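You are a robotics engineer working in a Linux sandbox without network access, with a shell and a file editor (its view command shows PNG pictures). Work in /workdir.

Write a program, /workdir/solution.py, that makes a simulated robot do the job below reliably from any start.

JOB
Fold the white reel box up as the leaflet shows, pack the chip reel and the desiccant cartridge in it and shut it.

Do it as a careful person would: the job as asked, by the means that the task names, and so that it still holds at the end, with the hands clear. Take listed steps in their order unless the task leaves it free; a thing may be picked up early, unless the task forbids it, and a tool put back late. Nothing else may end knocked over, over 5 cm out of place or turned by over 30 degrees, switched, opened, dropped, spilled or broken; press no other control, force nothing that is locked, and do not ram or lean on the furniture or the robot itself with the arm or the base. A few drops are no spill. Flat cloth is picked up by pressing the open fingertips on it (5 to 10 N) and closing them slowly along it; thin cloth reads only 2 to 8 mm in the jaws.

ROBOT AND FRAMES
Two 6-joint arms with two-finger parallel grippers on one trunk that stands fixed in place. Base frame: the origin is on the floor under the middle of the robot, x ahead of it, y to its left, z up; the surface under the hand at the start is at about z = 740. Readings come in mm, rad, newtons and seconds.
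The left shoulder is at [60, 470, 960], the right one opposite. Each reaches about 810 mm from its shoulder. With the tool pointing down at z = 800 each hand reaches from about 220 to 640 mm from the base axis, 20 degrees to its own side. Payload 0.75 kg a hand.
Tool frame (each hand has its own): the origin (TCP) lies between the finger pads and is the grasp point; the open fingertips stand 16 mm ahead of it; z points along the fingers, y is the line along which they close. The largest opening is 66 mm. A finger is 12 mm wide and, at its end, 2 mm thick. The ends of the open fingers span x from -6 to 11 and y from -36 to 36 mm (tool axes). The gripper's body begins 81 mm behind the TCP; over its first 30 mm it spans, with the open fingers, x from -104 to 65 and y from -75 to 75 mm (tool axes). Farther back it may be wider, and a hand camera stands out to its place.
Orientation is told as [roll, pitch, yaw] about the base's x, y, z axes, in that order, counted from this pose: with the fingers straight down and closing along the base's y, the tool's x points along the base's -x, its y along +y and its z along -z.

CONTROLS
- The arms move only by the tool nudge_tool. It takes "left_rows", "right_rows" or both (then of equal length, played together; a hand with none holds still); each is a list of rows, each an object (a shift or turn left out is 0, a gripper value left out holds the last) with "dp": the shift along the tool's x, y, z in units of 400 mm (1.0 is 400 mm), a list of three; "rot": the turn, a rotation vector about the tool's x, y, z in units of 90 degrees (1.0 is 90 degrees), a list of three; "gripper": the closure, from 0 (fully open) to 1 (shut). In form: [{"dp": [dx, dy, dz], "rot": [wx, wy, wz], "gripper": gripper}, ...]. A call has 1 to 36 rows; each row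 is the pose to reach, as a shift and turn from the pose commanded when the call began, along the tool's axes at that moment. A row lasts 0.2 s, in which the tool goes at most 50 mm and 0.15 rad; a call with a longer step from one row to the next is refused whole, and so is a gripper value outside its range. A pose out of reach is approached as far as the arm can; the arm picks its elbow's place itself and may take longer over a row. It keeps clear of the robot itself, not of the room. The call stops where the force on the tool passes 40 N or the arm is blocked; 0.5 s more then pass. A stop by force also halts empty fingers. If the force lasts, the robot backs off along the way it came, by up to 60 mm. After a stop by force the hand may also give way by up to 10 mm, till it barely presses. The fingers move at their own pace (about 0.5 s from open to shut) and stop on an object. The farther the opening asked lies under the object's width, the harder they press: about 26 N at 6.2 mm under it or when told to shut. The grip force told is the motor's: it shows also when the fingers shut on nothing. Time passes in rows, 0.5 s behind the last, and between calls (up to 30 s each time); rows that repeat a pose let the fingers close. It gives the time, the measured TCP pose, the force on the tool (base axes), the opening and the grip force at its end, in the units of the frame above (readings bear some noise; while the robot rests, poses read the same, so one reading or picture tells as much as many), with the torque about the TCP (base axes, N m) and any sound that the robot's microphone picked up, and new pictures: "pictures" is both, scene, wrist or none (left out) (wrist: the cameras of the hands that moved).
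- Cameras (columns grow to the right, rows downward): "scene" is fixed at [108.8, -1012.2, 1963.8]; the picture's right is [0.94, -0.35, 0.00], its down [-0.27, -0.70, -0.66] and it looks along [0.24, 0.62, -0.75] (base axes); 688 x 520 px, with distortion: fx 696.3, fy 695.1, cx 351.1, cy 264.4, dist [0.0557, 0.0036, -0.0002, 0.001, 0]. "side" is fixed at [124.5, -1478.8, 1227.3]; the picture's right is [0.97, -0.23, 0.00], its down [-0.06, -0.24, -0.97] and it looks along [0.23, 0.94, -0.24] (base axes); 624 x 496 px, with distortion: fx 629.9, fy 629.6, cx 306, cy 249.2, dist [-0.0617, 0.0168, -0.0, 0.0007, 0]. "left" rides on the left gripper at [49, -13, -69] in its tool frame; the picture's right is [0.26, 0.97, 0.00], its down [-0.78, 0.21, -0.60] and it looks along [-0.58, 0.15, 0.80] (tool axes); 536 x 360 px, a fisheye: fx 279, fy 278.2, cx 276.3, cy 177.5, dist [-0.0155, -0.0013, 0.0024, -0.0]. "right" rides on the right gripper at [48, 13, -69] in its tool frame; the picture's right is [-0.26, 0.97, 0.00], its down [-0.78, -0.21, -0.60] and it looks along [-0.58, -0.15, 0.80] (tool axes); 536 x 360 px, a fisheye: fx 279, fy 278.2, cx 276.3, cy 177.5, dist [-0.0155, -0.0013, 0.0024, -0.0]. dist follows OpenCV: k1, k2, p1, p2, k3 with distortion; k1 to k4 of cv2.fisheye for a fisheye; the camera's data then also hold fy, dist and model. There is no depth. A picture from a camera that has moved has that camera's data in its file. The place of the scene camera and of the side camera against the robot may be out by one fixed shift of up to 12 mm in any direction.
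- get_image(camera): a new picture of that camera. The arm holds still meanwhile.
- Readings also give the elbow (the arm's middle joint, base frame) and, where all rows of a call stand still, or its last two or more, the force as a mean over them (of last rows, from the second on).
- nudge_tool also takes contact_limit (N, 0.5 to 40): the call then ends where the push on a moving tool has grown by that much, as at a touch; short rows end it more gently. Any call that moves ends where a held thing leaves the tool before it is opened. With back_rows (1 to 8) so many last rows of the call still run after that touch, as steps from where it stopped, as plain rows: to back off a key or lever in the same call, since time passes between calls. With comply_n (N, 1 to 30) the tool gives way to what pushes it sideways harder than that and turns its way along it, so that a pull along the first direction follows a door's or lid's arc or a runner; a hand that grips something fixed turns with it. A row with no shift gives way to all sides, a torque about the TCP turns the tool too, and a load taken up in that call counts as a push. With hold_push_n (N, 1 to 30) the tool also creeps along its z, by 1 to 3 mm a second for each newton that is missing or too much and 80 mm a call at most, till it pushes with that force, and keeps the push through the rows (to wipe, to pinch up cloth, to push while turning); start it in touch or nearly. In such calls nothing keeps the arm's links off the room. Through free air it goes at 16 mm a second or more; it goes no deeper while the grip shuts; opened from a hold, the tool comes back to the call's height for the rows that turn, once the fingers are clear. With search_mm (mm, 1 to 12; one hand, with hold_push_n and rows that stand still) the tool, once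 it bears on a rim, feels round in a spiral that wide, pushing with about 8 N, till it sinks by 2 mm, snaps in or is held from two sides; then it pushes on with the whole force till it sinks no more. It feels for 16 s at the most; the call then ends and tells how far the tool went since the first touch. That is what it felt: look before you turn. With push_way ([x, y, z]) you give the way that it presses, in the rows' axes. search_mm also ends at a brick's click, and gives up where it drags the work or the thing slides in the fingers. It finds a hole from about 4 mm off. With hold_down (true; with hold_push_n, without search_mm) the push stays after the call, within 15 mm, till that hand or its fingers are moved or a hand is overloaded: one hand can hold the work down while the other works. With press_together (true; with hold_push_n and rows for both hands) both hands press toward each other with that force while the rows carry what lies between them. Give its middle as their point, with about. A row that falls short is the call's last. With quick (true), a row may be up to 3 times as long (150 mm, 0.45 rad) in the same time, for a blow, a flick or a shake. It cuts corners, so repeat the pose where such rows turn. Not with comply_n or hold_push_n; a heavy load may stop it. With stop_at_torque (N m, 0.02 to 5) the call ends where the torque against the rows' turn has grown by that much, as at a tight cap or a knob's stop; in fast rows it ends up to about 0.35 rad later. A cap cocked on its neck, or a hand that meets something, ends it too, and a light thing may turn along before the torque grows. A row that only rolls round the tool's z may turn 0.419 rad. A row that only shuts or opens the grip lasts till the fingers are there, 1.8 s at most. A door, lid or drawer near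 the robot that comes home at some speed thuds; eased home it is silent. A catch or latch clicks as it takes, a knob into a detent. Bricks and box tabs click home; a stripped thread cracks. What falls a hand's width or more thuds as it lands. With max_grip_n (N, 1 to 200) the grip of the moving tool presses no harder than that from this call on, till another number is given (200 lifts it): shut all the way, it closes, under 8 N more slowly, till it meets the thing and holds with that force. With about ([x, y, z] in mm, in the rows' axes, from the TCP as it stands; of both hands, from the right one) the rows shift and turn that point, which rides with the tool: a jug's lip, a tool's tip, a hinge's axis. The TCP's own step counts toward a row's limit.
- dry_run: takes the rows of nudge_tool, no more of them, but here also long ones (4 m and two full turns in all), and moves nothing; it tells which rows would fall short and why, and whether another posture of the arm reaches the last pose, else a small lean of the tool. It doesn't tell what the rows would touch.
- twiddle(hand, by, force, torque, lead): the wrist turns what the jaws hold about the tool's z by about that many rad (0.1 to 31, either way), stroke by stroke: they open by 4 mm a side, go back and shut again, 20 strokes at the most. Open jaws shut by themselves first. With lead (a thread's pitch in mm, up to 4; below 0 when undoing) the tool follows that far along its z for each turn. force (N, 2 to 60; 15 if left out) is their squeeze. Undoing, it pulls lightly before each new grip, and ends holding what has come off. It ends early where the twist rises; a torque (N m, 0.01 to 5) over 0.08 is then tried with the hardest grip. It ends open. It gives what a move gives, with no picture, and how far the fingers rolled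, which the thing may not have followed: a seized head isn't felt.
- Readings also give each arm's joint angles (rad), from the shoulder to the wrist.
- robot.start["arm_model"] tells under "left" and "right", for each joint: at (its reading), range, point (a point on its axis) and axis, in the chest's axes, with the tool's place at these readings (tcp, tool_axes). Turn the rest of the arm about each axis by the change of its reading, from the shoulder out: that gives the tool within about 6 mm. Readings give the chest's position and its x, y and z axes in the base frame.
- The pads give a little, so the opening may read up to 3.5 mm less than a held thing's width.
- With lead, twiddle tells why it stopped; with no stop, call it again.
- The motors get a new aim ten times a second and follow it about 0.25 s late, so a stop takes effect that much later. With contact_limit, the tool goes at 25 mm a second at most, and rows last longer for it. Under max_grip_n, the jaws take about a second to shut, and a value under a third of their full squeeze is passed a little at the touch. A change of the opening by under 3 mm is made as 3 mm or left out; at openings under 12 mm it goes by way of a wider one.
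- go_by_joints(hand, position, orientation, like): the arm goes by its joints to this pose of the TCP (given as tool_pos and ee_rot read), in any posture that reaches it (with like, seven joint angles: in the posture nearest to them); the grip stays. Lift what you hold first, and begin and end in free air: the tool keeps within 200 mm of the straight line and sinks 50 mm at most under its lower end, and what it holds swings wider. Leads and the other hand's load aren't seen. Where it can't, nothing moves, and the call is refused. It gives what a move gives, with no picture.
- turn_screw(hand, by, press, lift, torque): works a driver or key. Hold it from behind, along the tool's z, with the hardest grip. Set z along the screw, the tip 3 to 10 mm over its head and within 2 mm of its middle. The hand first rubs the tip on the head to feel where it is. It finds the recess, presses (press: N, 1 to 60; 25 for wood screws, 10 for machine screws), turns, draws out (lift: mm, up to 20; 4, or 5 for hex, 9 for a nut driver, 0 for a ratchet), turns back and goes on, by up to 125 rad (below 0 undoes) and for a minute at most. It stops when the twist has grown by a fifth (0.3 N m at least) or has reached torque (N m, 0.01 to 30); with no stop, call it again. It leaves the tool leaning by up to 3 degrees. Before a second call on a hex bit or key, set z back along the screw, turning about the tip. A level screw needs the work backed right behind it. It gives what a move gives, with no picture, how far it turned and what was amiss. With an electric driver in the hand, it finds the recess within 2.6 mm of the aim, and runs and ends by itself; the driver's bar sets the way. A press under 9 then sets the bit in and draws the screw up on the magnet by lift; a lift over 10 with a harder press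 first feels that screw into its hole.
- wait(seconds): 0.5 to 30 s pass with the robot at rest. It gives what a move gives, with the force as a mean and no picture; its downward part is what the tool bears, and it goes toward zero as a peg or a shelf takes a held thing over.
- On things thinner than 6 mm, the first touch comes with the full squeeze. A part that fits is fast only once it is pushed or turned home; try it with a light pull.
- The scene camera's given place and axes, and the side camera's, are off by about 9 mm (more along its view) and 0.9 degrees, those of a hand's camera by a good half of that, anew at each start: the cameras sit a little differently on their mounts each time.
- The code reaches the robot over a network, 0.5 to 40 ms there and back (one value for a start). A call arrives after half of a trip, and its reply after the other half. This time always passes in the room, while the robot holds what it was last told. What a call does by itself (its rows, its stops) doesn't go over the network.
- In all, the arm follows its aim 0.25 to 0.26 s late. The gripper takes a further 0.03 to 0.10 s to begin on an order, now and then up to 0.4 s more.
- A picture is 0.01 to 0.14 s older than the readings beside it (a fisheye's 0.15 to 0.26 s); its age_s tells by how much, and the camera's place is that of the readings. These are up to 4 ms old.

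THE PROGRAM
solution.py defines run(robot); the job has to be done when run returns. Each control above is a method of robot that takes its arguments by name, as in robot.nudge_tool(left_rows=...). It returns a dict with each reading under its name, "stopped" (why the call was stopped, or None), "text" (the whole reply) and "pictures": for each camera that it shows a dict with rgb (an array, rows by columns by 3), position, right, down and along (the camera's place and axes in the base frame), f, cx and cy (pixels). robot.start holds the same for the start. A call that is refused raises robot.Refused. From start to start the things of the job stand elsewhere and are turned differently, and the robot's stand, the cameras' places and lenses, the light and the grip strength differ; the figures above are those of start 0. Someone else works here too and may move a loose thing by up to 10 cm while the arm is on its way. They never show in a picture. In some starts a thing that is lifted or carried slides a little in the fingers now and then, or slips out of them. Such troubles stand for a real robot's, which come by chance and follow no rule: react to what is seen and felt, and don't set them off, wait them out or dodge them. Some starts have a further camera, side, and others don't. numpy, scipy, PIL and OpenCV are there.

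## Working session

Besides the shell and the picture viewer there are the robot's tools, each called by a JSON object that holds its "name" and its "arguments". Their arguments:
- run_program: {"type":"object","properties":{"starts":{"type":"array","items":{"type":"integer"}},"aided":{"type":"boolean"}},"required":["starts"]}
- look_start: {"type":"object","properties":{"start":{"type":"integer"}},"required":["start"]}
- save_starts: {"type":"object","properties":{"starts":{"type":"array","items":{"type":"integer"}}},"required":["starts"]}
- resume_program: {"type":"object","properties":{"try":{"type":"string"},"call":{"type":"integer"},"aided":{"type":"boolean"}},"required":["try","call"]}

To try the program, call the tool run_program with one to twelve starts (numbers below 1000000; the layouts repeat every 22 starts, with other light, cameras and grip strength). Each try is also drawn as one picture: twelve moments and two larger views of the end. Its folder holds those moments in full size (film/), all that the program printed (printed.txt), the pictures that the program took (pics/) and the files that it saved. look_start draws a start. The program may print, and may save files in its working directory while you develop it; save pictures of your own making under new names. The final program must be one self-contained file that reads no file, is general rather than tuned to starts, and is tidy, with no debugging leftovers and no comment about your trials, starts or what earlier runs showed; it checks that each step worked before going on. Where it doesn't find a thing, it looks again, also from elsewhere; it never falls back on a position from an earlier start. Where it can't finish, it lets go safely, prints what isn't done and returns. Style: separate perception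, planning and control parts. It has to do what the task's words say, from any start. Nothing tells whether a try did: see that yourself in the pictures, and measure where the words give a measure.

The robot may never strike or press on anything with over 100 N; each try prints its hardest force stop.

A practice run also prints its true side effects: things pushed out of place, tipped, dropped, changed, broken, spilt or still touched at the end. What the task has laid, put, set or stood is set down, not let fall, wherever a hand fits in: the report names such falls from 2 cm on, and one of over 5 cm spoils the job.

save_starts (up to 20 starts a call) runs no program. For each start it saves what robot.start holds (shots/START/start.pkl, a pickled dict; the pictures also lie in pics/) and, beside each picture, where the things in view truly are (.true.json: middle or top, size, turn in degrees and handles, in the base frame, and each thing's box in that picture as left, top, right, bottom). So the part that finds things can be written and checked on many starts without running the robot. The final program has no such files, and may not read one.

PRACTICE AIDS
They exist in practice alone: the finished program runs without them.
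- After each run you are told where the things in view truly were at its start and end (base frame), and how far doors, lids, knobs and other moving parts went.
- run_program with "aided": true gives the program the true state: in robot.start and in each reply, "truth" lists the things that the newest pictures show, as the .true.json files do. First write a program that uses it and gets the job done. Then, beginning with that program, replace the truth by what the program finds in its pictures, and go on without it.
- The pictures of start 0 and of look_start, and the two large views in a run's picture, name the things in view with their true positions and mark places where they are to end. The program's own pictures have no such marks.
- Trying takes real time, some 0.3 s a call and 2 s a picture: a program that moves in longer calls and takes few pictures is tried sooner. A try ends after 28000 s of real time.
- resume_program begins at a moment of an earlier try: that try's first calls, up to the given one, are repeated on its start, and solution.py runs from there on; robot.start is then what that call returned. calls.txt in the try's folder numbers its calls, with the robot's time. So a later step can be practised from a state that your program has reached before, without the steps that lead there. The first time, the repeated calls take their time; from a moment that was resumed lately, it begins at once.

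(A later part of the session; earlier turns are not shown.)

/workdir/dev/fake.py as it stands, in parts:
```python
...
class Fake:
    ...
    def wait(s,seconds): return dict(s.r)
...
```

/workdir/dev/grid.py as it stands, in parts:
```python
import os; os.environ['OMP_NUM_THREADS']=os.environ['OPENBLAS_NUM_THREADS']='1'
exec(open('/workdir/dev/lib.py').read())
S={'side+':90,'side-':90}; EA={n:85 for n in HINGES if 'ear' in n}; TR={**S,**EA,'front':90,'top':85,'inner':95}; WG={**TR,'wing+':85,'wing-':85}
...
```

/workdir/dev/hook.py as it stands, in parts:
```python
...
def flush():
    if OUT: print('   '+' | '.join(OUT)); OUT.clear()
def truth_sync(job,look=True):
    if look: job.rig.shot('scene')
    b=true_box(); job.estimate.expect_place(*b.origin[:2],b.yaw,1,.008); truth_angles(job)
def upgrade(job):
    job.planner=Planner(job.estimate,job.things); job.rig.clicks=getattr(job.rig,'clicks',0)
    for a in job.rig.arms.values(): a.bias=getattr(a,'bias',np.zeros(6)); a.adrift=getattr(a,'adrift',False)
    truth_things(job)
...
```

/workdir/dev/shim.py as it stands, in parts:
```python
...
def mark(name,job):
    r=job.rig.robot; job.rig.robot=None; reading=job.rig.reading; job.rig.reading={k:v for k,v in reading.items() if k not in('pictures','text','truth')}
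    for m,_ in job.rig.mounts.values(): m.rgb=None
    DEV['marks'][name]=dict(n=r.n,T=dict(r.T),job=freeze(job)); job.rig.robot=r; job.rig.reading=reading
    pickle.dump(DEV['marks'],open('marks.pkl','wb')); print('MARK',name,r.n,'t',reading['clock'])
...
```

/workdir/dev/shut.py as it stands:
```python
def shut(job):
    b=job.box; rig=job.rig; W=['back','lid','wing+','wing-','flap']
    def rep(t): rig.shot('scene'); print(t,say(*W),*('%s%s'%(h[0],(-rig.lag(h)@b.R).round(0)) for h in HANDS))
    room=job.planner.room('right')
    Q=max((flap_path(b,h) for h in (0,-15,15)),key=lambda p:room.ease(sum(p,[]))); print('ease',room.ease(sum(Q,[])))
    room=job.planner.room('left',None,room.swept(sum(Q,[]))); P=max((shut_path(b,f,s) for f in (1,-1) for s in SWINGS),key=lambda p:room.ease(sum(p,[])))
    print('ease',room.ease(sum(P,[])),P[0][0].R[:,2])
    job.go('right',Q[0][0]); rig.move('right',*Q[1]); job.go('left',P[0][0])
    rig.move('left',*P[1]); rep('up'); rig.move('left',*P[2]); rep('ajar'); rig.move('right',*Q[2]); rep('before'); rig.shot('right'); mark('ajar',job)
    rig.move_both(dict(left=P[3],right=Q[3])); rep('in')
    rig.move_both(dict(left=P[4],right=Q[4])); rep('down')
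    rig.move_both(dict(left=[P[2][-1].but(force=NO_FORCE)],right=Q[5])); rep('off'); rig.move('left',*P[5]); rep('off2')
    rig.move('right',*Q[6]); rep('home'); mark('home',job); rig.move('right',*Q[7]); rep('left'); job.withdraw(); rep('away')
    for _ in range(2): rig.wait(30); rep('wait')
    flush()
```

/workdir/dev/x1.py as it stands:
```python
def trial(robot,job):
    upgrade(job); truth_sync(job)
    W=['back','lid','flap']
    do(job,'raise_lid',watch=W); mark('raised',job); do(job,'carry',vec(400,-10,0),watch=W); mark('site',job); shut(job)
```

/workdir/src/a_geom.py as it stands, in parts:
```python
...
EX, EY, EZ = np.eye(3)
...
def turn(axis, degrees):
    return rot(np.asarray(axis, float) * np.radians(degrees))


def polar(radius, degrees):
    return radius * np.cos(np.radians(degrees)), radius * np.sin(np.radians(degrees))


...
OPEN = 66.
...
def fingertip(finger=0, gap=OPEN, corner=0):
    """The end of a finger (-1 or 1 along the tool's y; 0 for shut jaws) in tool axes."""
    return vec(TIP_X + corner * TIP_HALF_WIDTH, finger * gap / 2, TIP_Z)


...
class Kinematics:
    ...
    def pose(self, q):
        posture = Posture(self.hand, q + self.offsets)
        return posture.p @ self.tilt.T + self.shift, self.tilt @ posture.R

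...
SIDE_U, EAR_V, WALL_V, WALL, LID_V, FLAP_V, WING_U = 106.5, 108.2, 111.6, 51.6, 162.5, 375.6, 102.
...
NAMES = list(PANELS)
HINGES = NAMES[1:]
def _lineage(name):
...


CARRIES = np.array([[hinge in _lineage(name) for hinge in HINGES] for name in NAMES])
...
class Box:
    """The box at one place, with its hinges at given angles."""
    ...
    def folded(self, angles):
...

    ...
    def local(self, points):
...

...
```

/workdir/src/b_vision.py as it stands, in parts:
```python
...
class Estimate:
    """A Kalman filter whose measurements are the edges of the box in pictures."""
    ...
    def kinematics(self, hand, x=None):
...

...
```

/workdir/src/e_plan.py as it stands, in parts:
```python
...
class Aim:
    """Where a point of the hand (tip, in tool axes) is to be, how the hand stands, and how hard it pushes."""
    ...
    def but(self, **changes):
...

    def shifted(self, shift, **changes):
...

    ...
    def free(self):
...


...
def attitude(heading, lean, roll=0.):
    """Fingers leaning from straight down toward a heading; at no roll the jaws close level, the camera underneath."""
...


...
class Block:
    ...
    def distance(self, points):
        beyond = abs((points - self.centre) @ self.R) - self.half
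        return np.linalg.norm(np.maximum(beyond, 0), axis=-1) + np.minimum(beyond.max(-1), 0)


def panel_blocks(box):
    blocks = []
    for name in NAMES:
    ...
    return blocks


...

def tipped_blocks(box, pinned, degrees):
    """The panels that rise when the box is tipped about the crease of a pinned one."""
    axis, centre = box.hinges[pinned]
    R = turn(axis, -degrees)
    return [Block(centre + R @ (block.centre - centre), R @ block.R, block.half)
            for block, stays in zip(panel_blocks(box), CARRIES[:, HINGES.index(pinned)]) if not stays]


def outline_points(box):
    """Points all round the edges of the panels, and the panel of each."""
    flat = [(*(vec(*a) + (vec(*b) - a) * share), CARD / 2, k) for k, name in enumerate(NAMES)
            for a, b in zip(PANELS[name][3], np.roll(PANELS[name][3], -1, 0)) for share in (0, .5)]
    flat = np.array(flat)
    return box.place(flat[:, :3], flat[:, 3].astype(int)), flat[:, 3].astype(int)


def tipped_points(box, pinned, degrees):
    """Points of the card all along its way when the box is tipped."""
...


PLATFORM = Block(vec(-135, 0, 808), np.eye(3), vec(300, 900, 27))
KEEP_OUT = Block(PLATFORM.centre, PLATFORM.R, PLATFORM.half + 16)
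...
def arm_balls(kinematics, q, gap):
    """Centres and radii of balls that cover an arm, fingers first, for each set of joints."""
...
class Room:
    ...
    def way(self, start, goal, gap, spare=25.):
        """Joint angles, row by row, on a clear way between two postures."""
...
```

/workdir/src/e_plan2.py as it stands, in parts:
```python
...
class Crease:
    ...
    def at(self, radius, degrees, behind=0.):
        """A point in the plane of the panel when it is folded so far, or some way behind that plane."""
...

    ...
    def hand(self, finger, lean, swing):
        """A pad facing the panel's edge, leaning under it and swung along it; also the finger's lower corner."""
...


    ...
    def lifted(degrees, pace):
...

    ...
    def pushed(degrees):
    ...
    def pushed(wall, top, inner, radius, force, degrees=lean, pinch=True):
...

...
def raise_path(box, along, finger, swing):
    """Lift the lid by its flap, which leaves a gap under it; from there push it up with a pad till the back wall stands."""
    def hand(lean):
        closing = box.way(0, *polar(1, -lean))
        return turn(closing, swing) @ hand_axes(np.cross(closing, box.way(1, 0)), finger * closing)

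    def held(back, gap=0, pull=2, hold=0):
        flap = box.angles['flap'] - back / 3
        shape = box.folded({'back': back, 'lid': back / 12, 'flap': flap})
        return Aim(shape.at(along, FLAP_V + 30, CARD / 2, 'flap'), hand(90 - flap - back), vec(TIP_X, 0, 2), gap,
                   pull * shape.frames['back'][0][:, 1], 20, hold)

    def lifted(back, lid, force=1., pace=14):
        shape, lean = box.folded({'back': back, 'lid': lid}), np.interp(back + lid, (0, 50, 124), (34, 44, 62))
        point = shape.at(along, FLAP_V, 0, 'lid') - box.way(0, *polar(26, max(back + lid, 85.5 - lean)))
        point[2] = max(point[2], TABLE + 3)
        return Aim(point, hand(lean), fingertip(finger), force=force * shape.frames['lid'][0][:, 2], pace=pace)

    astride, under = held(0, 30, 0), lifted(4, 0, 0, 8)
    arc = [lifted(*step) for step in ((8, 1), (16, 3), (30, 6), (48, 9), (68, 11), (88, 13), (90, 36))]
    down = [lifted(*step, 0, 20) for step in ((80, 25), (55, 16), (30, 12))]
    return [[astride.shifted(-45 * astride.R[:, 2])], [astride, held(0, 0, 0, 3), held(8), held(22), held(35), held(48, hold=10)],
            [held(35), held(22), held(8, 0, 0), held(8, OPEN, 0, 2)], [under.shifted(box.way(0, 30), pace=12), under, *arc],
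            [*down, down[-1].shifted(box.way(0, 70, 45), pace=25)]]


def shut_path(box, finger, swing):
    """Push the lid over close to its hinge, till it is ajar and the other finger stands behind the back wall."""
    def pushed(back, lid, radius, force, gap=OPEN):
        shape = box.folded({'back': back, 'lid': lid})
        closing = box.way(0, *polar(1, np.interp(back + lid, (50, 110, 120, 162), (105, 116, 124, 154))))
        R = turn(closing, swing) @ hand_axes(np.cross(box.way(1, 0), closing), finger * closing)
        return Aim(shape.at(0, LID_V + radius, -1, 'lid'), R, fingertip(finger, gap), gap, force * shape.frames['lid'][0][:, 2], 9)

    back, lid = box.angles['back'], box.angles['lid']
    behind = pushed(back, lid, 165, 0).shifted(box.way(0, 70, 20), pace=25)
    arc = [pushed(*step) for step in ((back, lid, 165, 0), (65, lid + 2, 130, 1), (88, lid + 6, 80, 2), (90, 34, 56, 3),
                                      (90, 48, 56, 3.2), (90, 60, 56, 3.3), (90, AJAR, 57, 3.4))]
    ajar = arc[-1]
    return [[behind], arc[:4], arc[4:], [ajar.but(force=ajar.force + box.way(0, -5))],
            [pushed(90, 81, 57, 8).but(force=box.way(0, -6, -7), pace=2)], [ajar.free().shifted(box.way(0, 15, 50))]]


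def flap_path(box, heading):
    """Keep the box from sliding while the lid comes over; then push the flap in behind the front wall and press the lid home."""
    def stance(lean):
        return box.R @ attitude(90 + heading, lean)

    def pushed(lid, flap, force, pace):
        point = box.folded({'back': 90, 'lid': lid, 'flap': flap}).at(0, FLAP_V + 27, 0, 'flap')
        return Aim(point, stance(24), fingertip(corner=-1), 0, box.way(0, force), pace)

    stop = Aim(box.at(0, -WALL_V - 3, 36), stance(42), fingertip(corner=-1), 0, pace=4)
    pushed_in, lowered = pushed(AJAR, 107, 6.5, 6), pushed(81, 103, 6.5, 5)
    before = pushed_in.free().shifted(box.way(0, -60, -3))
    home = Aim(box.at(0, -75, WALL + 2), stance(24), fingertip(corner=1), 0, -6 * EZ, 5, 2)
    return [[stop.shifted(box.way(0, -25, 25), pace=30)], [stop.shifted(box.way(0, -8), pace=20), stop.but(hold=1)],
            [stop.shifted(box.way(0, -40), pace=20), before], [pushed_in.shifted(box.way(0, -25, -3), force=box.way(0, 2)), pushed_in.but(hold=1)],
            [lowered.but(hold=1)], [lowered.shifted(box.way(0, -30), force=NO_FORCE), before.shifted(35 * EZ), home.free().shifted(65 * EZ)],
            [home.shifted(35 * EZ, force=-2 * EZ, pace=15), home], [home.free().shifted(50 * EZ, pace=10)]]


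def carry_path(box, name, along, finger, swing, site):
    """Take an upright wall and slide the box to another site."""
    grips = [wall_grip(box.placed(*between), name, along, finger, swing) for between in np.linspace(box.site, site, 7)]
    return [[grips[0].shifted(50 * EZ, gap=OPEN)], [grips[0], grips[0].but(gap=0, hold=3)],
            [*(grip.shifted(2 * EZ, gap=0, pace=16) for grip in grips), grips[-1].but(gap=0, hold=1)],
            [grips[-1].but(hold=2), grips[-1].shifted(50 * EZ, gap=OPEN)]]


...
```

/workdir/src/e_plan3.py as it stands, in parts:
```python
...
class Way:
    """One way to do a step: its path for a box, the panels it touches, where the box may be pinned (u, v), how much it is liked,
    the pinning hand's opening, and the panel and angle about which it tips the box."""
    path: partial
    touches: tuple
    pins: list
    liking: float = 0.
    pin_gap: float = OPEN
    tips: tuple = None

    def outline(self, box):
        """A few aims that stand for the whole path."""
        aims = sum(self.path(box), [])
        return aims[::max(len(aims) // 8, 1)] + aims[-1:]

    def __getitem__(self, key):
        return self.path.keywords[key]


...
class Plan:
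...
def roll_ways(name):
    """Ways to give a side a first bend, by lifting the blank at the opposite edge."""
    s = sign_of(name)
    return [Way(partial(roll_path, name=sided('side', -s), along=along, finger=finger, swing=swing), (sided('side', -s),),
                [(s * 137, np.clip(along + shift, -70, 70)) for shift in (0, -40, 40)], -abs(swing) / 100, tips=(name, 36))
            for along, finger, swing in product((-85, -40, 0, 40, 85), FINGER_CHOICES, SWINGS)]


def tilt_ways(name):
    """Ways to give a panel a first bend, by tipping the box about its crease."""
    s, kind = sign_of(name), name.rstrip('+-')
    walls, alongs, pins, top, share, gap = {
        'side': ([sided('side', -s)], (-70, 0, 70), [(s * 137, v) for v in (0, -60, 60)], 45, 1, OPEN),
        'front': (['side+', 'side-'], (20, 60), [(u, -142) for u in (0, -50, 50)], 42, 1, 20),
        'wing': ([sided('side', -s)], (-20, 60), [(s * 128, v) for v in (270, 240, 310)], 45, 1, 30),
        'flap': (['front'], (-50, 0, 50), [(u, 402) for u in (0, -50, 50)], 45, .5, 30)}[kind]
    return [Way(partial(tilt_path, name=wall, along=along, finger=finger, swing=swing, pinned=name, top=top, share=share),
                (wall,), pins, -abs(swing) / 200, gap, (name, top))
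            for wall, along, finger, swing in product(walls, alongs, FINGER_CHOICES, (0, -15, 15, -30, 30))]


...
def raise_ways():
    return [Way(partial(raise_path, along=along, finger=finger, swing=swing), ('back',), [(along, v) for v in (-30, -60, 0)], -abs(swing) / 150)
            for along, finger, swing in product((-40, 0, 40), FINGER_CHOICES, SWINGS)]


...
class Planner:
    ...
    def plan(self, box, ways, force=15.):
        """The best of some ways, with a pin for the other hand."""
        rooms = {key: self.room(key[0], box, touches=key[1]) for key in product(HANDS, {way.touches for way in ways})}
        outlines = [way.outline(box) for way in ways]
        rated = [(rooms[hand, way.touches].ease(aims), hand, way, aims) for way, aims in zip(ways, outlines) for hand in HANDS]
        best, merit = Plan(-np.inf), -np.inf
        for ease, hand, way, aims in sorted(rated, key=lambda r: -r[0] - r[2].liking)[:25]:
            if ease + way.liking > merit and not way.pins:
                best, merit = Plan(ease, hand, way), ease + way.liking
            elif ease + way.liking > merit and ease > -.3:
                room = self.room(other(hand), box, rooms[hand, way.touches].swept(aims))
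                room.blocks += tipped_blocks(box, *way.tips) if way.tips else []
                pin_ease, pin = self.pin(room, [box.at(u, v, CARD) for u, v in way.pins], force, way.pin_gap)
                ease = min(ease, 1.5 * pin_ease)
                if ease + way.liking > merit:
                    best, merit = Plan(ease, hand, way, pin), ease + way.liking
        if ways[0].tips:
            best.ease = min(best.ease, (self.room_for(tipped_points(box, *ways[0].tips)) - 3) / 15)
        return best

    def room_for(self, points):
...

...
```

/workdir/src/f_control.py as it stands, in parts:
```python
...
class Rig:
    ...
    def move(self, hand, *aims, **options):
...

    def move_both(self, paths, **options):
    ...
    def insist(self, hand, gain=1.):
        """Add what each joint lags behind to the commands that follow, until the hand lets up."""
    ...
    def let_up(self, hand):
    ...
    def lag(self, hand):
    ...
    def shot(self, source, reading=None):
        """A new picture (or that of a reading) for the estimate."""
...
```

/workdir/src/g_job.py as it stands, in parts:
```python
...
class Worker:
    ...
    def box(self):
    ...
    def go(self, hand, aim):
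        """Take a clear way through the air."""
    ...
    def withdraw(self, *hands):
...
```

View /workdir/runs/069_start17/film.png

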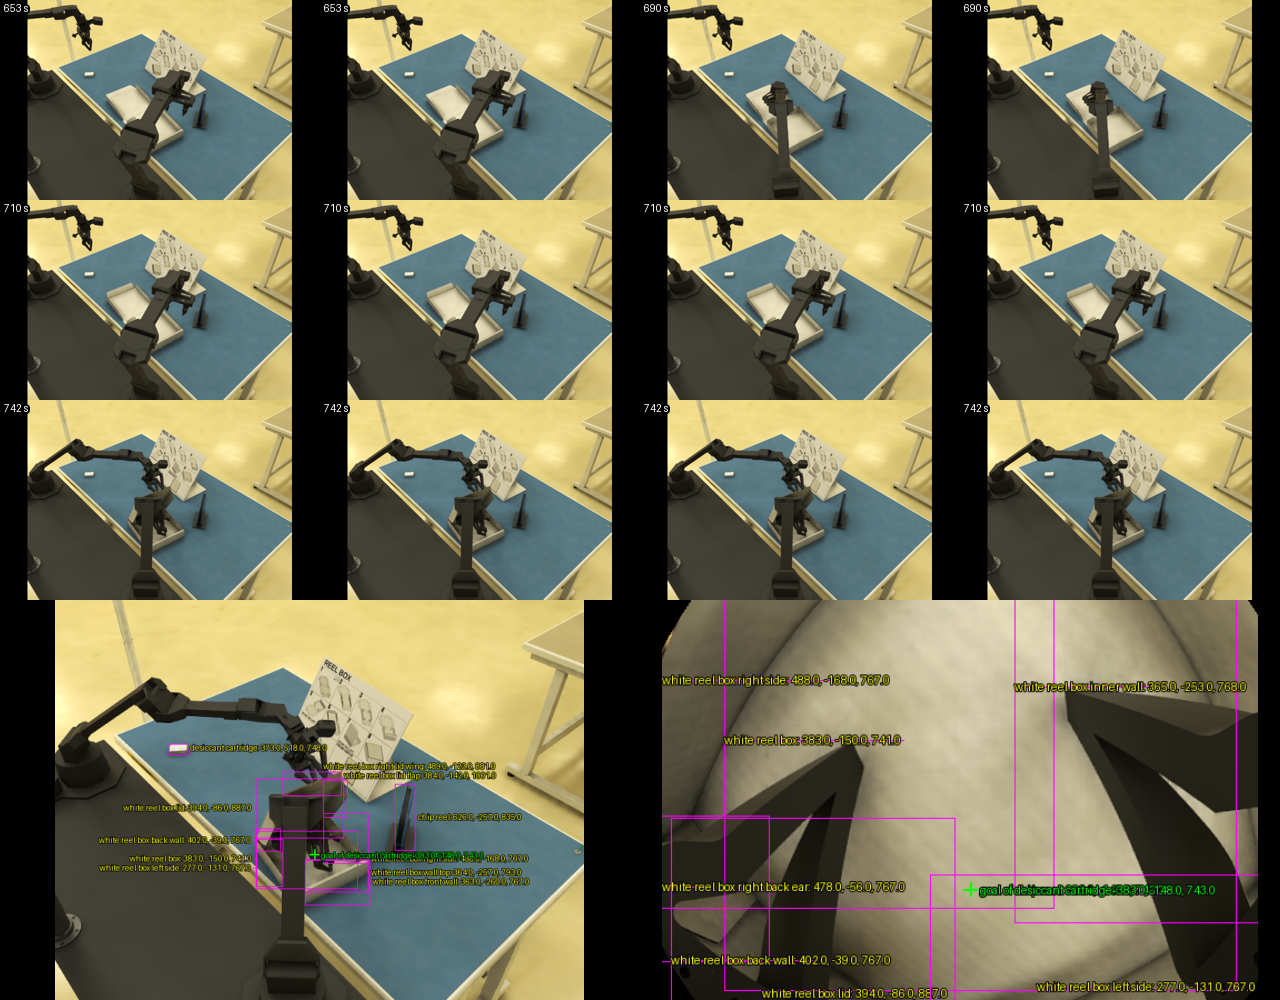

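```bash
cd /workdir && python3 - <<'E'
s=open('src/e_plan.py').read()
a=s.index('def tipped_blocks'); b=s.index('PLATFORM = ')
s=s[:a]+'''def tipped_blocks(box, pinned, degrees):
    """The panels that rise when the box is tipped about the crease of a pinned one, all along their way."""
    axis, centre = box.hinges[pinned]
    rising = [block for block, stays in zip(panel_blocks(box), CARRIES[:, HINGES.index(pinned)]) if not stays]
    return [Block(centre + R @ (block.centre - centre), R @ block.R, block.half)
            for R in (turn(axis, -angle) for angle in np.linspace(8, degrees, 4)) for block in rising]


def lid_blocks(box, *shapes):
    """The lid and its flaps with the back wall and the lid at some pairs of angles."""
    return [block for back, lid in shapes for name, block in zip(NAMES, panel_blocks(box.folded({'back': back, 'lid': lid})))
            if 'lid' in _lineage(name)]


'''+s[b:]
s=s.replace('''        return np.linalg.norm(np.maximum(beyond, 0), axis=-1) + np.minimum(beyond.max(-1), 0)
''','''        return np.linalg.norm(np.maximum(beyond, 0), axis=-1) + np.minimum(beyond.max(-1), 0)

    def points(self):
        return self.centre + (np.array(list(product((-1, -.5, 0, .5, 1), (-1, -.5, 0, .5, 1), (0,)))) * self.half) @ self.R.T
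''')
open('src/e_plan.py','w').write(s)
s=open('src/e_plan3.py').read()
s=s.replace("the pinning hand's opening, and the panel and angle about which it tips the box.","the pinning hand's opening, and the blocks that the card sweeps through.")
s=s.replace("tips: tuple = None","sweep: partial = None")
s=s.replace("-abs(swing) / 100, tips=(name, 36))","-abs(swing) / 100,\n                sweep=partial(tipped_blocks, pinned=name, degrees=36))")
s=s.replace("gap, (name, top))","gap, partial(tipped_blocks, pinned=name, degrees=top))")
s=s.replace("('back',), [(along, v) for v in (-30, -60, 0)], -abs(swing) / 150)","('back',), [(along, v) for v in (-40, -65)], -abs(swing) / 150,\n                sweep=lambda box: lid_blocks(box, (25, 5), (55, 10), (90, 0), (90, 26)))")
s=s.replace("""        best, merit = Plan(-np.inf), -np.inf
""","""        best, merit, swept = Plan(-np.inf), -np.inf, ways[0].sweep(box) if ways[0].sweep else []
""")
s=s.replace("room.blocks += tipped_blocks(box, *way.tips) if way.tips else []","room.blocks += swept")
s=s.replace("""        if ways[0].tips:
            best.ease = min(best.ease, (self.room_for(tipped_points(box, *ways[0].tips)) - 3) / 15)""","""        if swept:
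            best.ease = min(best.ease, (self.room_for(np.vstack([block.points() for block in swept])) - 3) / 15)""")
open('src/e_plan3.py','w').write(s)
s=open('src/e_plan2.py').read()
s=s.replace("(88, 13), (90, 36))]\n    down = [lifted(*step, 0, 20) for step in ((80, 25), (55, 16), (30, 12))]","(88, 13), (90, 24))]\n    down = [lifted(*step, 0, 20) for step in ((80, 16), (55, 10), (28, 6))]")
open('src/e_plan2.py','w').write(s)
E
dev/mk "pre hook shut x1" 068_start17 flap; python3 dev/fake.py 17 2>&1 | cut -c1-200 | head -8
```

```text
call 292
raise_lid back lid flap n305
   0.69 left a0 f1 s0 | w?/?/?
MARK raised 305 t 751.8
carry back lid flap n308
   0.75 right nside- a60 f-1 s0 s[400. -10.   0.]
MARK site 308 t 766.1
ease 1.0
ease 1.0 [-0.2 -0.9 -0.3]
```

{"name": "resume_program", "arguments": {"try": "068_start17", "call": 292, "aided": true}}

```text
start 17: the program ran to its end; ended at 883 s after 51 calls; force stops 0; side effects: none; picture: runs/070_start17/film.png
truly, at the start (base frame, mm): white reel box middle [413.0, 61.0, 741.0], turned -21.0 degrees; chip reel middle [626.0, -257.0, 835.0], turned 32.0 degrees; white reel box inside top [414.0, 63.0, 743.0], turned -21.0 degrees; desiccant cartridge middle [373.0, 518.0, 748.0], turned 145.0 degrees; white reel box left back ear middle [339.0, 236.0, 741.0], turned to 0.0 degrees (shut 90.0, open 0.0); white reel box back wall middle [462.0, 189.0, 741.0], turned to -0.0 degrees (shut 90.0, open 0.0); white reel box left side middle [290.0, 108.0, 741.0], turned to 0.0 degrees (shut 90.0, open 0.0); white reel box left lid wing middle [396.0, 360.0, 741.0], turned to 0.0 degrees (shut 90.0, open 0.0); white reel box lid middle [509.0, 312.0, 741.0], turned to 0.0 degrees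 (shut 90.0, open 0.0); white reel box right back ear middle [585.0, 142.0, 741.0], turned to 0.0 degrees (shut 90.0, open 0.0); white reel box right side middle [537.0, 14.0, 741.0], turned to 0.0 degrees (shut 90.0, open 0.0); white reel box left front ear middle [241.0, -20.0, 741.0], turned to -0.0 degrees (shut 90.0, open 0.0); white reel box right lid wing middle [625.0, 272.0, 741.0], turned to 0.0 degrees (shut 90.0, open 0.0); white reel box front wall middle [364.0, -67.0, 741.0], turned to -0.0 degrees (shut 90.0, open 0.0); white reel box lid flap middle [555.0, 432.0, 741.0], turned to 0.0 degrees (shut 90.0, open 0.0); white reel box wall top middle [354.0, -94.0, 741.0], turned to -0.0 degrees (shut 90.0, open 0.0)
truly, at the end (base frame, mm): white reel box middle [401.0, -11.0, 741.0], turned 0.0 degrees; chip reel middle [626.0, -257.0, 835.0], turned 32.0 degrees; white reel box inside top [401.0, -9.0, 743.0], turned 0.0 degrees; desiccant cartridge middle [373.0, 518.0, 748.0], turned 145.0 degrees; white reel box lid flap middle [401.0, -77.0, 936.0], turned to -5.3 degrees (shut 90.0, open 0.0); white reel box wall top middle [401.0, -119.0, 793.0], turned to 83.1 degrees (shut 90.0, open 0.0); white reel box left front ear middle [323.0, -119.0, 767.0], turned to 89.6 degrees (shut 90.0, open 0.0); white reel box front wall middle [401.0, -123.0, 767.0], turned to 89.5 degrees (shut 90.0, open 0.0); white reel box inner wall middle [401.0, -116.0, 768.0], turned to 96.0 degrees (shut 90.0, open 0.0); white reel box left back ear middle [322.0, 98.0, 767.0], turned to 89.0 degrees (shut 90.0, open 0.0); white reel box lid middle [401.0, 23.0, 857.0], turned to 60.4 degrees (shut 90.0, open 0.0); white reel box back wall middle [401.0, 104.0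, 767.0], turned to 82.1 degrees (shut 90.0, open 0.0); white reel box left lid wing middle [298.0, 8.0, 843.0], turned to 87.2 degrees (shut 90.0, open 0.0); white reel box right front ear middle [478.0, -119.0, 767.0], turned to 89.6 degrees (shut 90.0, open 0.0); white reel box right back ear middle [479.0, 98.0, 767.0], turned to 89.2 degrees (shut 90.0, open 0.0); white reel box right lid wing middle [501.0, 8.0, 843.0], turned to 94.4 degrees (shut 90.0, open 0.0)
truly, parts that move: white reel box left back ear turns from 90 (shut) to 0 (open) degrees: 0 at the start, 0 to 90.1 on the way, 89 at the end; white reel box back wall turns from 90 (shut) to 0 (open) degrees: -0 at the start, -0.1 to 90.5 on the way, 82.1 at the end; white reel box left side turns from 90 (shut) to 0 (open) degrees: 0 at the start, 0 to 90.3 on the way, 89.3 at the end; white reel box left lid wing turns from 90 (shut) to 0 (open) degrees: 0 at the start, 0 to 87.9 on the way, 87.2 at the end; white reel box lid turns from 90 (shut) to 0 (open) degrees: 0 at the start, -1.8 to 92.6 on the way, 60.4 at the end; white reel box right back ear turns from 90 (shut) to 0 (open) degrees: 0 at the start, 0 to 90.1 on the way, 89.2 at the end; white reel box right side turns from 90 (shut) to 0 (open) degrees: 0 at the start, 0 to 91.5 on the way, 90.2 at the end; white reel box left front ear turns from 90 (shut) to 0 (open) degrees: -0 at the start, -0 to 89.6 on the way, 89.6 at the end
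raise_lid [377 -148 y-7 back=33.0? lid=7.1 flap=29.6] n308
   0.69 left a0 f1 s0 | (-1,1,-1)?/12/41 | (1,1,1)?/-2/58 | (-1,1,3)90/23/-2 | w90/23/-2 | (0,2,-1)33/7/30
MARK raised 308 t 764.4
carry [400 -16 y-2 back=29.9 lid=6.9 flap=29.6] n313
   0.75 right nside- a60 f-1 s0 s[400. -10.   0.] | (1,0,1)30/7/30
MARK site 313 t 779.9
ease 1.0
ease 1.0 [-0.2 -0.9 -0.3]
up [400 -15 y-2 back=90.5 lid=33.2 wing+=94.7 wing-=85.8 flap=29.6?] l[ 3. -1.  3.] r[-0. -0. -1.]
ajar [400 -15 y-2 back=90.5 lid=71.5 wing+=94.7 wing-=85.8? flap=29.6] l[ 2.  2. -1.] r[-0. -0. -1.]
before [400 -15 y-2 back=90.5 lid=72.2 wing+=94.7 wing-=85.8? flap=29.6] l[ 2.  2. -2.] r[1. 1. 3.]
MARK ajar 324 t 802.7
in [399 -23 y-1 back=90.5 lid=63.2 wing+=94.7 wing-=87.1 flap=112.9] l[-1. -6.  7.] r[2. 1. 2.]
down [401 -25 y0 back=86.5 lid=77.4 wing+=94.7 wing-=87.1? flap=105.3] l[ 0. -5.  6.] r[ 4. -4. -1.]
off [402 -9 y0 back=85.9 lid=77.1 wing+=94.6 wing-=87.1? flap=54.6] l[6. 6. 1.] r[ 9. -7. -2.]
off2 [402 -9 y0 back=86.9 lid=75.5 wing+=94.6 wing-=87.3 flap=54.6] l[ 2. -0. -1.] r[ 2.  1. -2.]
home [401 -9 y0 back=87.5 lid=92.6 wing+=94.6? wing-=87.9 flap=-36.1] l[ 2.  1. -2.] r[-1. -1.  1.]
MARK home 334 t 814.7
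left [401 -9 y0 back=86.3 lid=79.7 wing+=94.4 wing-=87.6 flap=-6.7] l[ 2.  0. -2.] r[1. 1. 0.]
away [401 -11 y0 back=82.1 lid=60.4 wing+=94.4 wing-=87.2 flap=-5.3] l[-0. -1. -1.] r[ 1. -2. -0.]
wait [401 -11 y0 back=82.1 lid=60.4 wing+=94.4 wing-=87.2 flap=-5.3] l[-0. -1. -1.] r[ 1. -2. -1.]
wait [401 -11 y0 back=82.1 lid=60.4 wing+=94.4 wing-=87.2 flap=-5.3] l[-0. -1. -1.] r[ 1. -2. -1.]
```

```bash
cd /workdir && ls runs/070_start17/film; sed -n 295,312p runs/070_start17/calls.txt | cut -c1-150; python3 - <<'E'
import cv2,glob,numpy as np
F=sorted(glob.glob('runs/070_start17/film/*'))
ims=[cv2.imread(f)[60:330,130:480] for f in F[:6]]
cv2.imwrite('v/a.png',np.vstack([np.hstack(ims[:3]),np.hstack(ims[3:])]))
E
```

```text
00_710s.png
01_710s.png
02_752s.png
03_780s.png
04_801s.png
05_803s.png
06_808s.png
07_811s.png
08_815s.png
09_822s.png
10_853s.png
11_883s.png
295 717.8 s nudge_tool
296 719.1 s nudge_tool
297 719.9 s nudge_tool
298 719.9 s get_image
299 727.4 s nudge_tool
300 731.4 s nudge_tool
301 739.1 s nudge_tool
302 741.8 s nudge_tool
303 752.3 s wait
304 757.2 s nudge_tool
305 758.4 s nudge_tool
306 760.3 s nudge_tool
307 764.4 s nudge_tool
308 764.4 s get_image
309 769.0 s nudge_tool
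310 769.0 s get_image
311 776.0 s nudge_tool
312 779.9 s nudge_tool
```

View /workdir/runs/070_start17/film/02_752s.png

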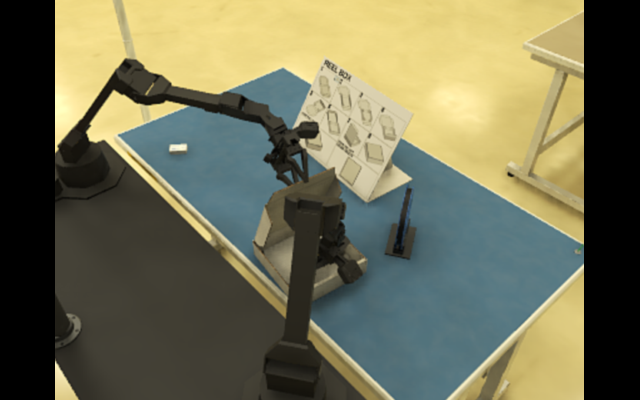

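```bash
cd /workdir && cat > /tmp/a.py <<'E'
exec(open('/workdir/dev/lib.py').read())
S,L=pickle.load(open('/workdir/runs/070_start17/rec.pkl','rb'))
r=[l for l in L if l['h']=='right' and l['n']<300][-1]; est=Estimate(); est.x=S[1]['x']; K=est.kinematics('right')
b=Box(377,-148,np.radians(-7),{'back':90,'lid':23,'flap':62,'wing+':90,'wing-':90})
c,rad=arm_balls(K,r['meas'],66); print(r['meas'],K.pose(r['meas']))
for fl in (62,30,-2):
    B=panel_blocks(b.folded({'flap':fl}))[NAMES.index('flap')]; d=B.distance(c)-rad; i=d.argmin(); print(fl,i,d[i],b.local(c[i]),rad[i])
print(b.local(c[18:26]))
print(b.local(b.at(0,418,0,'flap')))
E
python3 /tmp/a.py
```

```text
[0.6 0.5 2.  0.5 0.6 1.8] (array([ 368. , -189.5,  760.6]), array([[-0. ,  1. , -0. ],
       [ 1. ,  0. ,  0.3],
       [ 0.3, -0. , -1. ]]))
62 21 53.60746800799927 [  6.  -95.8 213. ] 36.0
30 21 71.38439497477837 [  6.  -95.8 213. ] 36.0
-2 21 91.11306261045775 [  6.  -95.8 213. ] 36.0
[[  10.2 -121.5  128.8]
 [   2.8  -78.4  150.5]
 [   4.5  -87.8  184.2]
 [   6.   -95.8  213. ]
 [ -12.9 -113.2  247. ]
 [ -31.9 -130.8  281.3]
 [ -50.8 -148.3  315.5]
 [ -69.7 -165.8  349.7]]
[ -0.  -13.8 253.7]
```

```bash
cd /workdir && python3 - <<'E'
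s=open('src/e_plan2.py').read()
s=s.replace("""np.interp(back + lid, (0, 50, 124), (34, 44, 62))
        point = shape.at(along, FLAP_V, 0, 'lid') - box.way(0, *polar(26, max(back + lid, 85.5 - lean)))""","""np.interp(back + lid, (5, 20, 124), (48, 60, 62))
        point = shape.at(along, FLAP_V, 0, 'lid') - box.way(0, *polar(28, max(back + lid, 111 - lean)))""")
s=s.replace("return Aim(point, hand(lean), fingertip(finger), force=force * shape.frames['lid'][0][:, 2], pace=pace)","return Aim(point, hand(lean), gap=0, force=force * shape.frames['lid'][0][:, 2], pace=pace)")
s=s.replace("astride, under = held(0, 30, 0), lifted(4, 0, 0, 8)","astride, let_go, under = held(0, 30, 0), held(8, 34, 0, 2), lifted(4, 0, 0, 8)")
s=s.replace("""held(8, 0, 0), held(8, OPEN, 0, 2)], [under.shifted(box.way(0, 30), pace=12), under, *arc],""","""held(8, 0, 0), let_go, let_go.shifted(-45 * let_go.R[:, 2])],
            [under.shifted(box.way(0, 60, 50), pace=20), under.shifted(box.way(0, 35, 3), pace=20), under, *arc],""")
s=s.replace("from there push it up with a pad till","from there push it up with shut jaws till")
# shut: balance forces
s=s.replace("""[ajar.but(force=ajar.force + box.way(0, -5))],
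            [pushed(90, 81, 57, 8).but(force=box.way(0, -6, -7), pace=2)]""","""[ajar.but(hold=6), ajar.but(force=box.way(0, -4, -4))],
            [pushed(90, 82, 57, 8).but(force=box.way(0, -4, -8), pace=2)]""")
open('src/e_plan2.py','w').write(s)
E
dev/mk "pre hook shut x1" 068_start17 flap; python3 dev/fake.py 17 2>&1 | cut -c1-200 | head -3
```

```text
call 292
raise_lid back lid flap n305
   0.54 left a0 f1 s0 | w?/?/?
MARK raised 305 t 753.4
```

{"name": "resume_program", "arguments": {"try": "068_start17", "call": 292, "aided": true}}

```text
start 17: the program ran to its end; ended at 883 s after 50 calls; force stops 0; side effects: none; picture: runs/071_start17/film.png
truly, at the start (base frame, mm): white reel box middle [413.0, 61.0, 741.0], turned -21.0 degrees; chip reel middle [626.0, -257.0, 835.0], turned 32.0 degrees; white reel box inside top [414.0, 63.0, 743.0], turned -21.0 degrees; desiccant cartridge middle [373.0, 518.0, 748.0], turned 145.0 degrees; white reel box left back ear middle [339.0, 236.0, 741.0], turned to 0.0 degrees (shut 90.0, open 0.0); white reel box back wall middle [462.0, 189.0, 741.0], turned to -0.0 degrees (shut 90.0, open 0.0); white reel box left side middle [290.0, 108.0, 741.0], turned to 0.0 degrees (shut 90.0, open 0.0); white reel box left lid wing middle [396.0, 360.0, 741.0], turned to 0.0 degrees (shut 90.0, open 0.0); white reel box lid middle [509.0, 312.0, 741.0], turned to 0.0 degrees (shut 90.0, open 0.0); white reel box right back ear middle [585.0, 142.0, 741.0], turned to 0.0 degrees (shut 90.0, open 0.0); white reel box right side middle [537.0, 14.0, 741.0], turned to 0.0 degrees (shut 90.0, open 0.0); white reel box left front ear middle [241.0, -20.0, 741.0], turned to -0.0 degrees (shut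 90.0, open 0.0); white reel box right lid wing middle [625.0, 272.0, 741.0], turned to 0.0 degrees (shut 90.0, open 0.0); white reel box front wall middle [364.0, -67.0, 741.0], turned to -0.0 degrees (shut 90.0, open 0.0); white reel box lid flap middle [555.0, 432.0, 741.0], turned to 0.0 degrees (shut 90.0, open 0.0); white reel box wall top middle [354.0, -94.0, 741.0], turned to -0.0 degrees (shut 90.0, open 0.0)
truly, at the end (base frame, mm): white reel box middle [399.0, -12.0, 741.0], turned -3.0 degrees; chip reel middle [626.0, -257.0, 835.0], turned 32.0 degrees; white reel box inside top [399.0, -11.0, 743.0], turned -3.0 degrees; desiccant cartridge middle [373.0, 518.0, 748.0], turned 145.0 degrees; white reel box lid flap middle [395.0, -95.0, 914.0], turned to -5.7 degrees (shut 90.0, open 0.0); white reel box wall top middle [393.0, -121.0, 793.0], turned to 82.1 degrees (shut 90.0, open 0.0); white reel box left front ear middle [316.0, -117.0, 767.0], turned to 89.6 degrees (shut 90.0, open 0.0); white reel box front wall middle [393.0, -124.0, 767.0], turned to 89.5 degrees (shut 90.0, open 0.0); white reel box inner wall middle [394.0, -117.0, 768.0], turned to 97.1 degrees (shut 90.0, open 0.0); white reel box left back ear middle [326.0, 100.0, 767.0], turned to 89.2 degrees (shut 90.0, open 0.0); white reel box back wall middle [404.0, 102.0, 767.0], turned to 83.7 degrees (shut 90.0, open 0.0); white reel box right front ear middle [471.0, -124.0, 767.0], turned to 89.6 degrees (shut 90.0, open 0.0); white reel box lid middle [400.0, 13.0, 847.0], turned to 65.5 degrees (shut 90.0, open 0.0); white reel box left lid wing middle [297.0, 5.0, 831.0], turned to 87.3 degrees (shut 90.0, open 0.0); white reel box right back ear middle [482.0, 92.0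, 767.0], turned to 89.3 degrees (shut 90.0, open 0.0); reel holder middle [624.0, -258.0, 761.0], turned -58.0 degrees
truly, parts that move: white reel box left back ear turns from 90 (shut) to 0 (open) degrees: 0 at the start, 0 to 90 on the way, 89.2 at the end; white reel box back wall turns from 90 (shut) to 0 (open) degrees: -0 at the start, -0.1 to 90.5 on the way, 83.7 at the end; white reel box left side turns from 90 (shut) to 0 (open) degrees: 0 at the start, 0 to 90.3 on the way, 89.3 at the end; white reel box left lid wing turns from 90 (shut) to 0 (open) degrees: 0 at the start, 0 to 87.9 on the way, 87.3 at the end; white reel box lid turns from 90 (shut) to 0 (open) degrees: 0 at the start, -1.7 to 92.9 on the way, 65.5 at the end; white reel box right back ear turns from 90 (shut) to 0 (open) degrees: 0 at the start, 0 to 90 on the way, 89.3 at the end; white reel box right side turns from 90 (shut) to 0 (open) degrees: 0 at the start, 0 to 91.5 on the way, 90.2 at the end; white reel box left front ear turns from 90 (shut) to 0 (open) degrees: -0 at the start, -0 to 89.6 on the way, 89.6 at the end
raise_lid [377 -148 y-7 back=36.0? lid=8.3 flap=58.4] n308
   0.54 left a0 f1 s0 | (-1,2,-1)?/12/41 | (0,-1,1)?/-2/58 g34 | (-0,1,-2)90/23/58 | w90/23/58 | (2,1,-0)36/8/58
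MARK raised 308 t 765.6
carry [400 -15 y-2 back=33.4 lid=7.8 flap=58.4] n313
   0.75 right nside- a60 f-1 s0 s[400. -10.   0.] | (1,1,1)33/8/58
MARK site 313 t 781.1
ease 1.0
ease 1.0 [-0.2 -0.9 -0.3]
up [400 -14 y-2 back=90.5 lid=33.1 wing+=94.7 wing-=85.8 flap=58.4?] l[2. 0. 1.] r[-1. -0. -1.]
ajar [401 -14 y-3 back=90.5 lid=72.6 wing+=94.7 wing-=85.8? flap=58.4] l[ 3.  2. -2.] r[-0. -1. -1.]
before [401 -14 y-3 back=90.5 lid=73.0 wing+=94.7 wing-=85.8? flap=58.4] l[ 3.  2. -3.] r[1. 2. 1.]
MARK ajar 323 t 802.2
in [401 -11 y-3 back=86.7 lid=83.1 wing+=94.7 wing-=85.8? flap=63.0] l[ 1.  2. -5.] r[5. 1. 1.]
down [401 -10 y-3 back=87.3 lid=90.2 wing+=94.0 wing-=85.8? flap=29.1] l[ 4.  5. -6.] r[4. 4. 6.]
off [400 -11 y-3 back=86.3 lid=76.9 wing+=94.0 wing-=87.4 flap=51.2] l[-1.  2.  0.] r[-1.  0. -1.]
off2 [400 -12 y-3 back=85.8 lid=76.2 wing+=94.0 wing-=87.4 flap=51.2] l[ 0. -1.  0.] r[-1.  1. -1.]
home [400 -11 y-3 back=87.5 lid=92.9 wing+=93.7 wing-=87.9 flap=-42.9] l[ 0. -1.  0.] r[-2. -3. -0.]
MARK home 333 t 814.1
left [400 -11 y-3 back=86.2 lid=79.3 wing+=93.7 wing-=87.6 flap=-6.8] l[-0. -1.  0.] r[ 0. -0.  1.]
away [399 -12 y-3 back=84.7 lid=69.9 wing+=93.7? wing-=87.4 flap=-5.7] l[1. 0. 0.] r[-2.  2. -1.]
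wait [399 -12 y-3 back=83.7 lid=65.5 wing+=93.7? wing-=87.3 flap=-5.7] l[1. 0. 0.] r[-3.  1.  0.]
wait [399 -12 y-3 back=83.7 lid=65.5 wing+=93.7? wing-=87.3 flap=-5.7] l[ 0.  0. -0.] r[-3.  1.  0.]
```

```bash
cd /workdir && python3 - <<'E'
s=open('src/e_plan2.py').read()
a=s.index('def flap_path'); b=s.index('def carry_path')
s=s[:a]+'''def flap_path(box, heading):
    """Keep the box from sliding while the lid comes over; then, like a shoehorn, bring the flap's edge in behind the front wall;
    then press the lid home."""
    def at(v, z, lean=22, push=0, pace=20, hold=0):
        return Aim(box.at(0, v, z), box.R @ attitude(90 + heading, lean), fingertip(corner=-1), 0, box.way(0, push), pace, hold)

    home = at(-75, WALL + 2).but(tip=fingertip(corner=1), force=-6 * EZ, pace=5, hold=2)
    return [[at(-140, 60, 42)], [at(-123, 36, 42), at(-WALL_V - 3, 36, 42, pace=4, hold=1)], [at(-155, 38, 42), at(-155, 66)],
            [at(-128, 66, pace=10), at(-112, 63, push=3, pace=5), at(-98, 61, push=5, pace=5, hold=2)],
            [at(-130, 62, pace=8), at(-160, 85)], [at(-150, 125), home.free().shifted(65 * EZ), home.shifted(35 * EZ, force=-2 * EZ, pace=15), home],
            [home.free().shifted(50 * EZ, pace=10)]]


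'''+s[b:]
s=s.replace("""[ajar.but(hold=6), ajar.but(force=box.way(0, -4, -4))],
            [pushed(90, 82, 57, 8).but(force=box.way(0, -4, -8), pace=2)]""","""[ajar.but(hold=7), ajar.but(force=box.way(0, -3, -4))],
            [pushed(90, 82, 57, 8).but(force=box.way(0, -3, -9), pace=2, hold=1)]""")
open('src/e_plan2.py','w').write(s)
s=open('dev/shut.py').read()
a=s.index("    job.go('right',Q[0][0])")
s=s[:a]+'''    job.go('right',Q[0][0]); rig.move('right',*Q[1]); job.go('left',P[0][0])
    rig.move('left',*P[1]); rig.move('left',*P[2]); rig.move('right',*Q[2]); rep('before'); rig.shot('right'); mark('ajar',job)
    rig.move_both(dict(left=P[3],right=Q[3])); rep('in'); rig.shot('right')
    rig.move('left',*P[4]); rep('down')
    for _ in range(3):
        if rig.lag('left')[2]<-1: rig.insist('left',1); rig.move('left',P[4][-1]); rep('more')
    rig.move('right',*Q[4]); rep('off'); rig.let_up('left'); rig.move('left',*P[5]); rep('off2'); rig.shot('right')
    rig.move('right',*Q[5]); rep('home'); mark('home',job); rig.wait(10); rig.move('right',*Q[6]); rep('left'); job.withdraw(); rep('away')
    for _ in range(2): rig.wait(30); rep('wait')
    flush()
'''
open('dev/shut.py','w').write(s)
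open('dev/x1.py','w').write('''def trial(robot,job):
    upgrade(job); truth_sync(job); shut(job)
''')
E
dev/mk "pre hook shut x1" 071_start17 site; python3 dev/fake.py 17 2>&1 | cut -c1-200 | tail -3
```

```text
call 313
wait back lid wing+ wing- flap l[-0.  0.  0.] r[ 0. -0. -0.]
wait back lid wing+ wing- flap l[-0.  0.  0.] r[ 0. -0. -0.]
cpu 0 s
```

{"name": "resume_program", "arguments": {"try": "071_start17", "call": 313, "aided": true}}

```text
start 17: the program ran to its end; ended at 809 s after 15 calls; force stops 1, the hardest at 40 N; side effects: ship box roll is still touched; ship box lid is still touched; ship box flap is still touched; picture: runs/072_start17/film.png
truly, at the start (base frame, mm): white reel box middle [413.0, 61.0, 741.0], turned -21.0 degrees; chip reel middle [626.0, -257.0, 835.0], turned 32.0 degrees; white reel box inside top [414.0, 63.0, 743.0], turned -21.0 degrees; desiccant cartridge middle [373.0, 518.0, 748.0], turned 145.0 degrees; white reel box left back ear middle [339.0, 236.0, 741.0], turned to 0.0 degrees (shut 90.0, open 0.0); white reel box back wall middle [462.0, 189.0, 741.0], turned to -0.0 degrees (shut 90.0, open 0.0); white reel box left side middle [290.0, 108.0, 741.0], turned to 0.0 degrees (shut 90.0, open 0.0); white reel box left lid wing middle [396.0, 360.0, 741.0], turned to 0.0 degrees (shut 90.0, open 0.0); white reel box lid middle [509.0, 312.0, 741.0], turned to 0.0 degrees (shut 90.0, open 0.0); white reel box right back ear middle [585.0, 142.0, 741.0], turned to 0.0 degrees (shut 90.0, open 0.0); white reel box right side middle [537.0, 14.0, 741.0], turned to 0.0 degrees (shut 90.0, open 0.0); white reel box left front ear middle [241.0, -20.0, 741.0], turned to -0.0 degrees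 (shut 90.0, open 0.0); white reel box right lid wing middle [625.0, 272.0, 741.0], turned to 0.0 degrees (shut 90.0, open 0.0); white reel box front wall middle [364.0, -67.0, 741.0], turned to -0.0 degrees (shut 90.0, open 0.0); white reel box lid flap middle [555.0, 432.0, 741.0], turned to 0.0 degrees (shut 90.0, open 0.0); white reel box wall top middle [354.0, -94.0, 741.0], turned to -0.0 degrees (shut 90.0, open 0.0)
truly, at the end (base frame, mm): white reel box middle [402.0, -15.0, 741.0], turned -2.0 degrees; chip reel middle [626.0, -257.0, 835.0], turned 32.0 degrees; white reel box inside top [402.0, -13.0, 743.0], turned -2.0 degrees; desiccant cartridge middle [373.0, 518.0, 748.0], turned 145.0 degrees; white reel box wall top middle [398.0, -123.0, 793.0], turned to 82.1 degrees (shut 90.0, open 0.0); white reel box lid flap middle [399.0, -109.0, 833.0], turned to 103.0 degrees (shut 90.0, open 0.0); white reel box inner wall middle [398.0, -119.0, 768.0], turned to 97.1 degrees (shut 90.0, open 0.0); white reel box front wall middle [398.0, -127.0, 767.0], turned to 89.5 degrees (shut 90.0, open 0.0); white reel box back wall middle [405.0, 97.0, 767.0], turned to 90.5 degrees (shut 90.0, open 0.0); white reel box right back ear middle [483.0, 91.0, 767.0], turned to 90.1 degrees (shut 90.0, open 0.0); white reel box lid middle [402.0, -6.0, 823.0], turned to 72.7 degrees (shut 90.0, open 0.0); white reel box left back ear middle [327.0, 96.0, 768.0], turned to 90.1 degrees (shut 90.0, open 0.0); white reel box right lid wing middle [502.0, -18.0, 805.0], turned to 94.7 degrees (shut 90.0, open 0.0); white reel box right side middle [508.0, -18.0, 767.0], turned to 90.2 degrees (shut 90.0, open 0.0); white reel box left lid wing middle [299.0, -12.0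, 805.0], turned to 87.3 degrees (shut 90.0, open 0.0); white reel box left side middle [295.0, -11.0, 767.0], turned to 88.9 degrees (shut 90.0, open 0.0)
truly, parts that move: white reel box left back ear turns from 90 (shut) to 0 (open) degrees: 0 at the start, 0 to 90.1 on the way, 90.1 at the end; white reel box back wall turns from 90 (shut) to 0 (open) degrees: -0 at the start, -0.1 to 90.5 on the way, 90.5 at the end; white reel box left side turns from 90 (shut) to 0 (open) degrees: 0 at the start, 0 to 90.3 on the way, 88.9 at the end; white reel box left lid wing turns from 90 (shut) to 0 (open) degrees: 0 at the start, 0 to 87.4 on the way, 87.3 at the end; white reel box lid turns from 90 (shut) to 0 (open) degrees: 0 at the start, -1.7 to 73.5 on the way, 72.7 at the end; white reel box right back ear turns from 90 (shut) to 0 (open) degrees: 0 at the start, 0 to 90.1 on the way, 90.1 at the end; white reel box right side turns from 90 (shut) to 0 (open) degrees: 0 at the start, 0 to 91.5 on the way, 90.2 at the end; white reel box left front ear turns from 90 (shut) to 0 (open) degrees: -0 at the start, -0 to -0 on the way, -0 at the end
ease 1.0
ease 1.0 [-0.2 -0.9 -0.3]
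before [400 -14 y-2 back=90.5 lid=73.5 wing+=94.7 wing-=87.4 flap=58.4] l[ 2.  2. -3.] r[1. 1. 1.]
MARK ajar 322 t 802.6
in [401 -14 y-2 back=89.7 lid=73.0 wing+=94.7 wing-=87.3 flap=103.5] l[ 2.  2. -2.] r[ 0.  1. -1.]
down [401 -15 y-2 back=90.5 lid=72.3 wing+=94.7 wing-=87.3 flap=103.6] l[3. 4. 7.] r[ 2. -0. -2.]
move_both:1402 < move:1388 < shut:1810 < trial:1816 <run_path>.Stopped: stopped in row 2 (left hand): the force on the tool passed its limit at 40 N (the readings are from after the stop); the commanded pose is now the measured one
```

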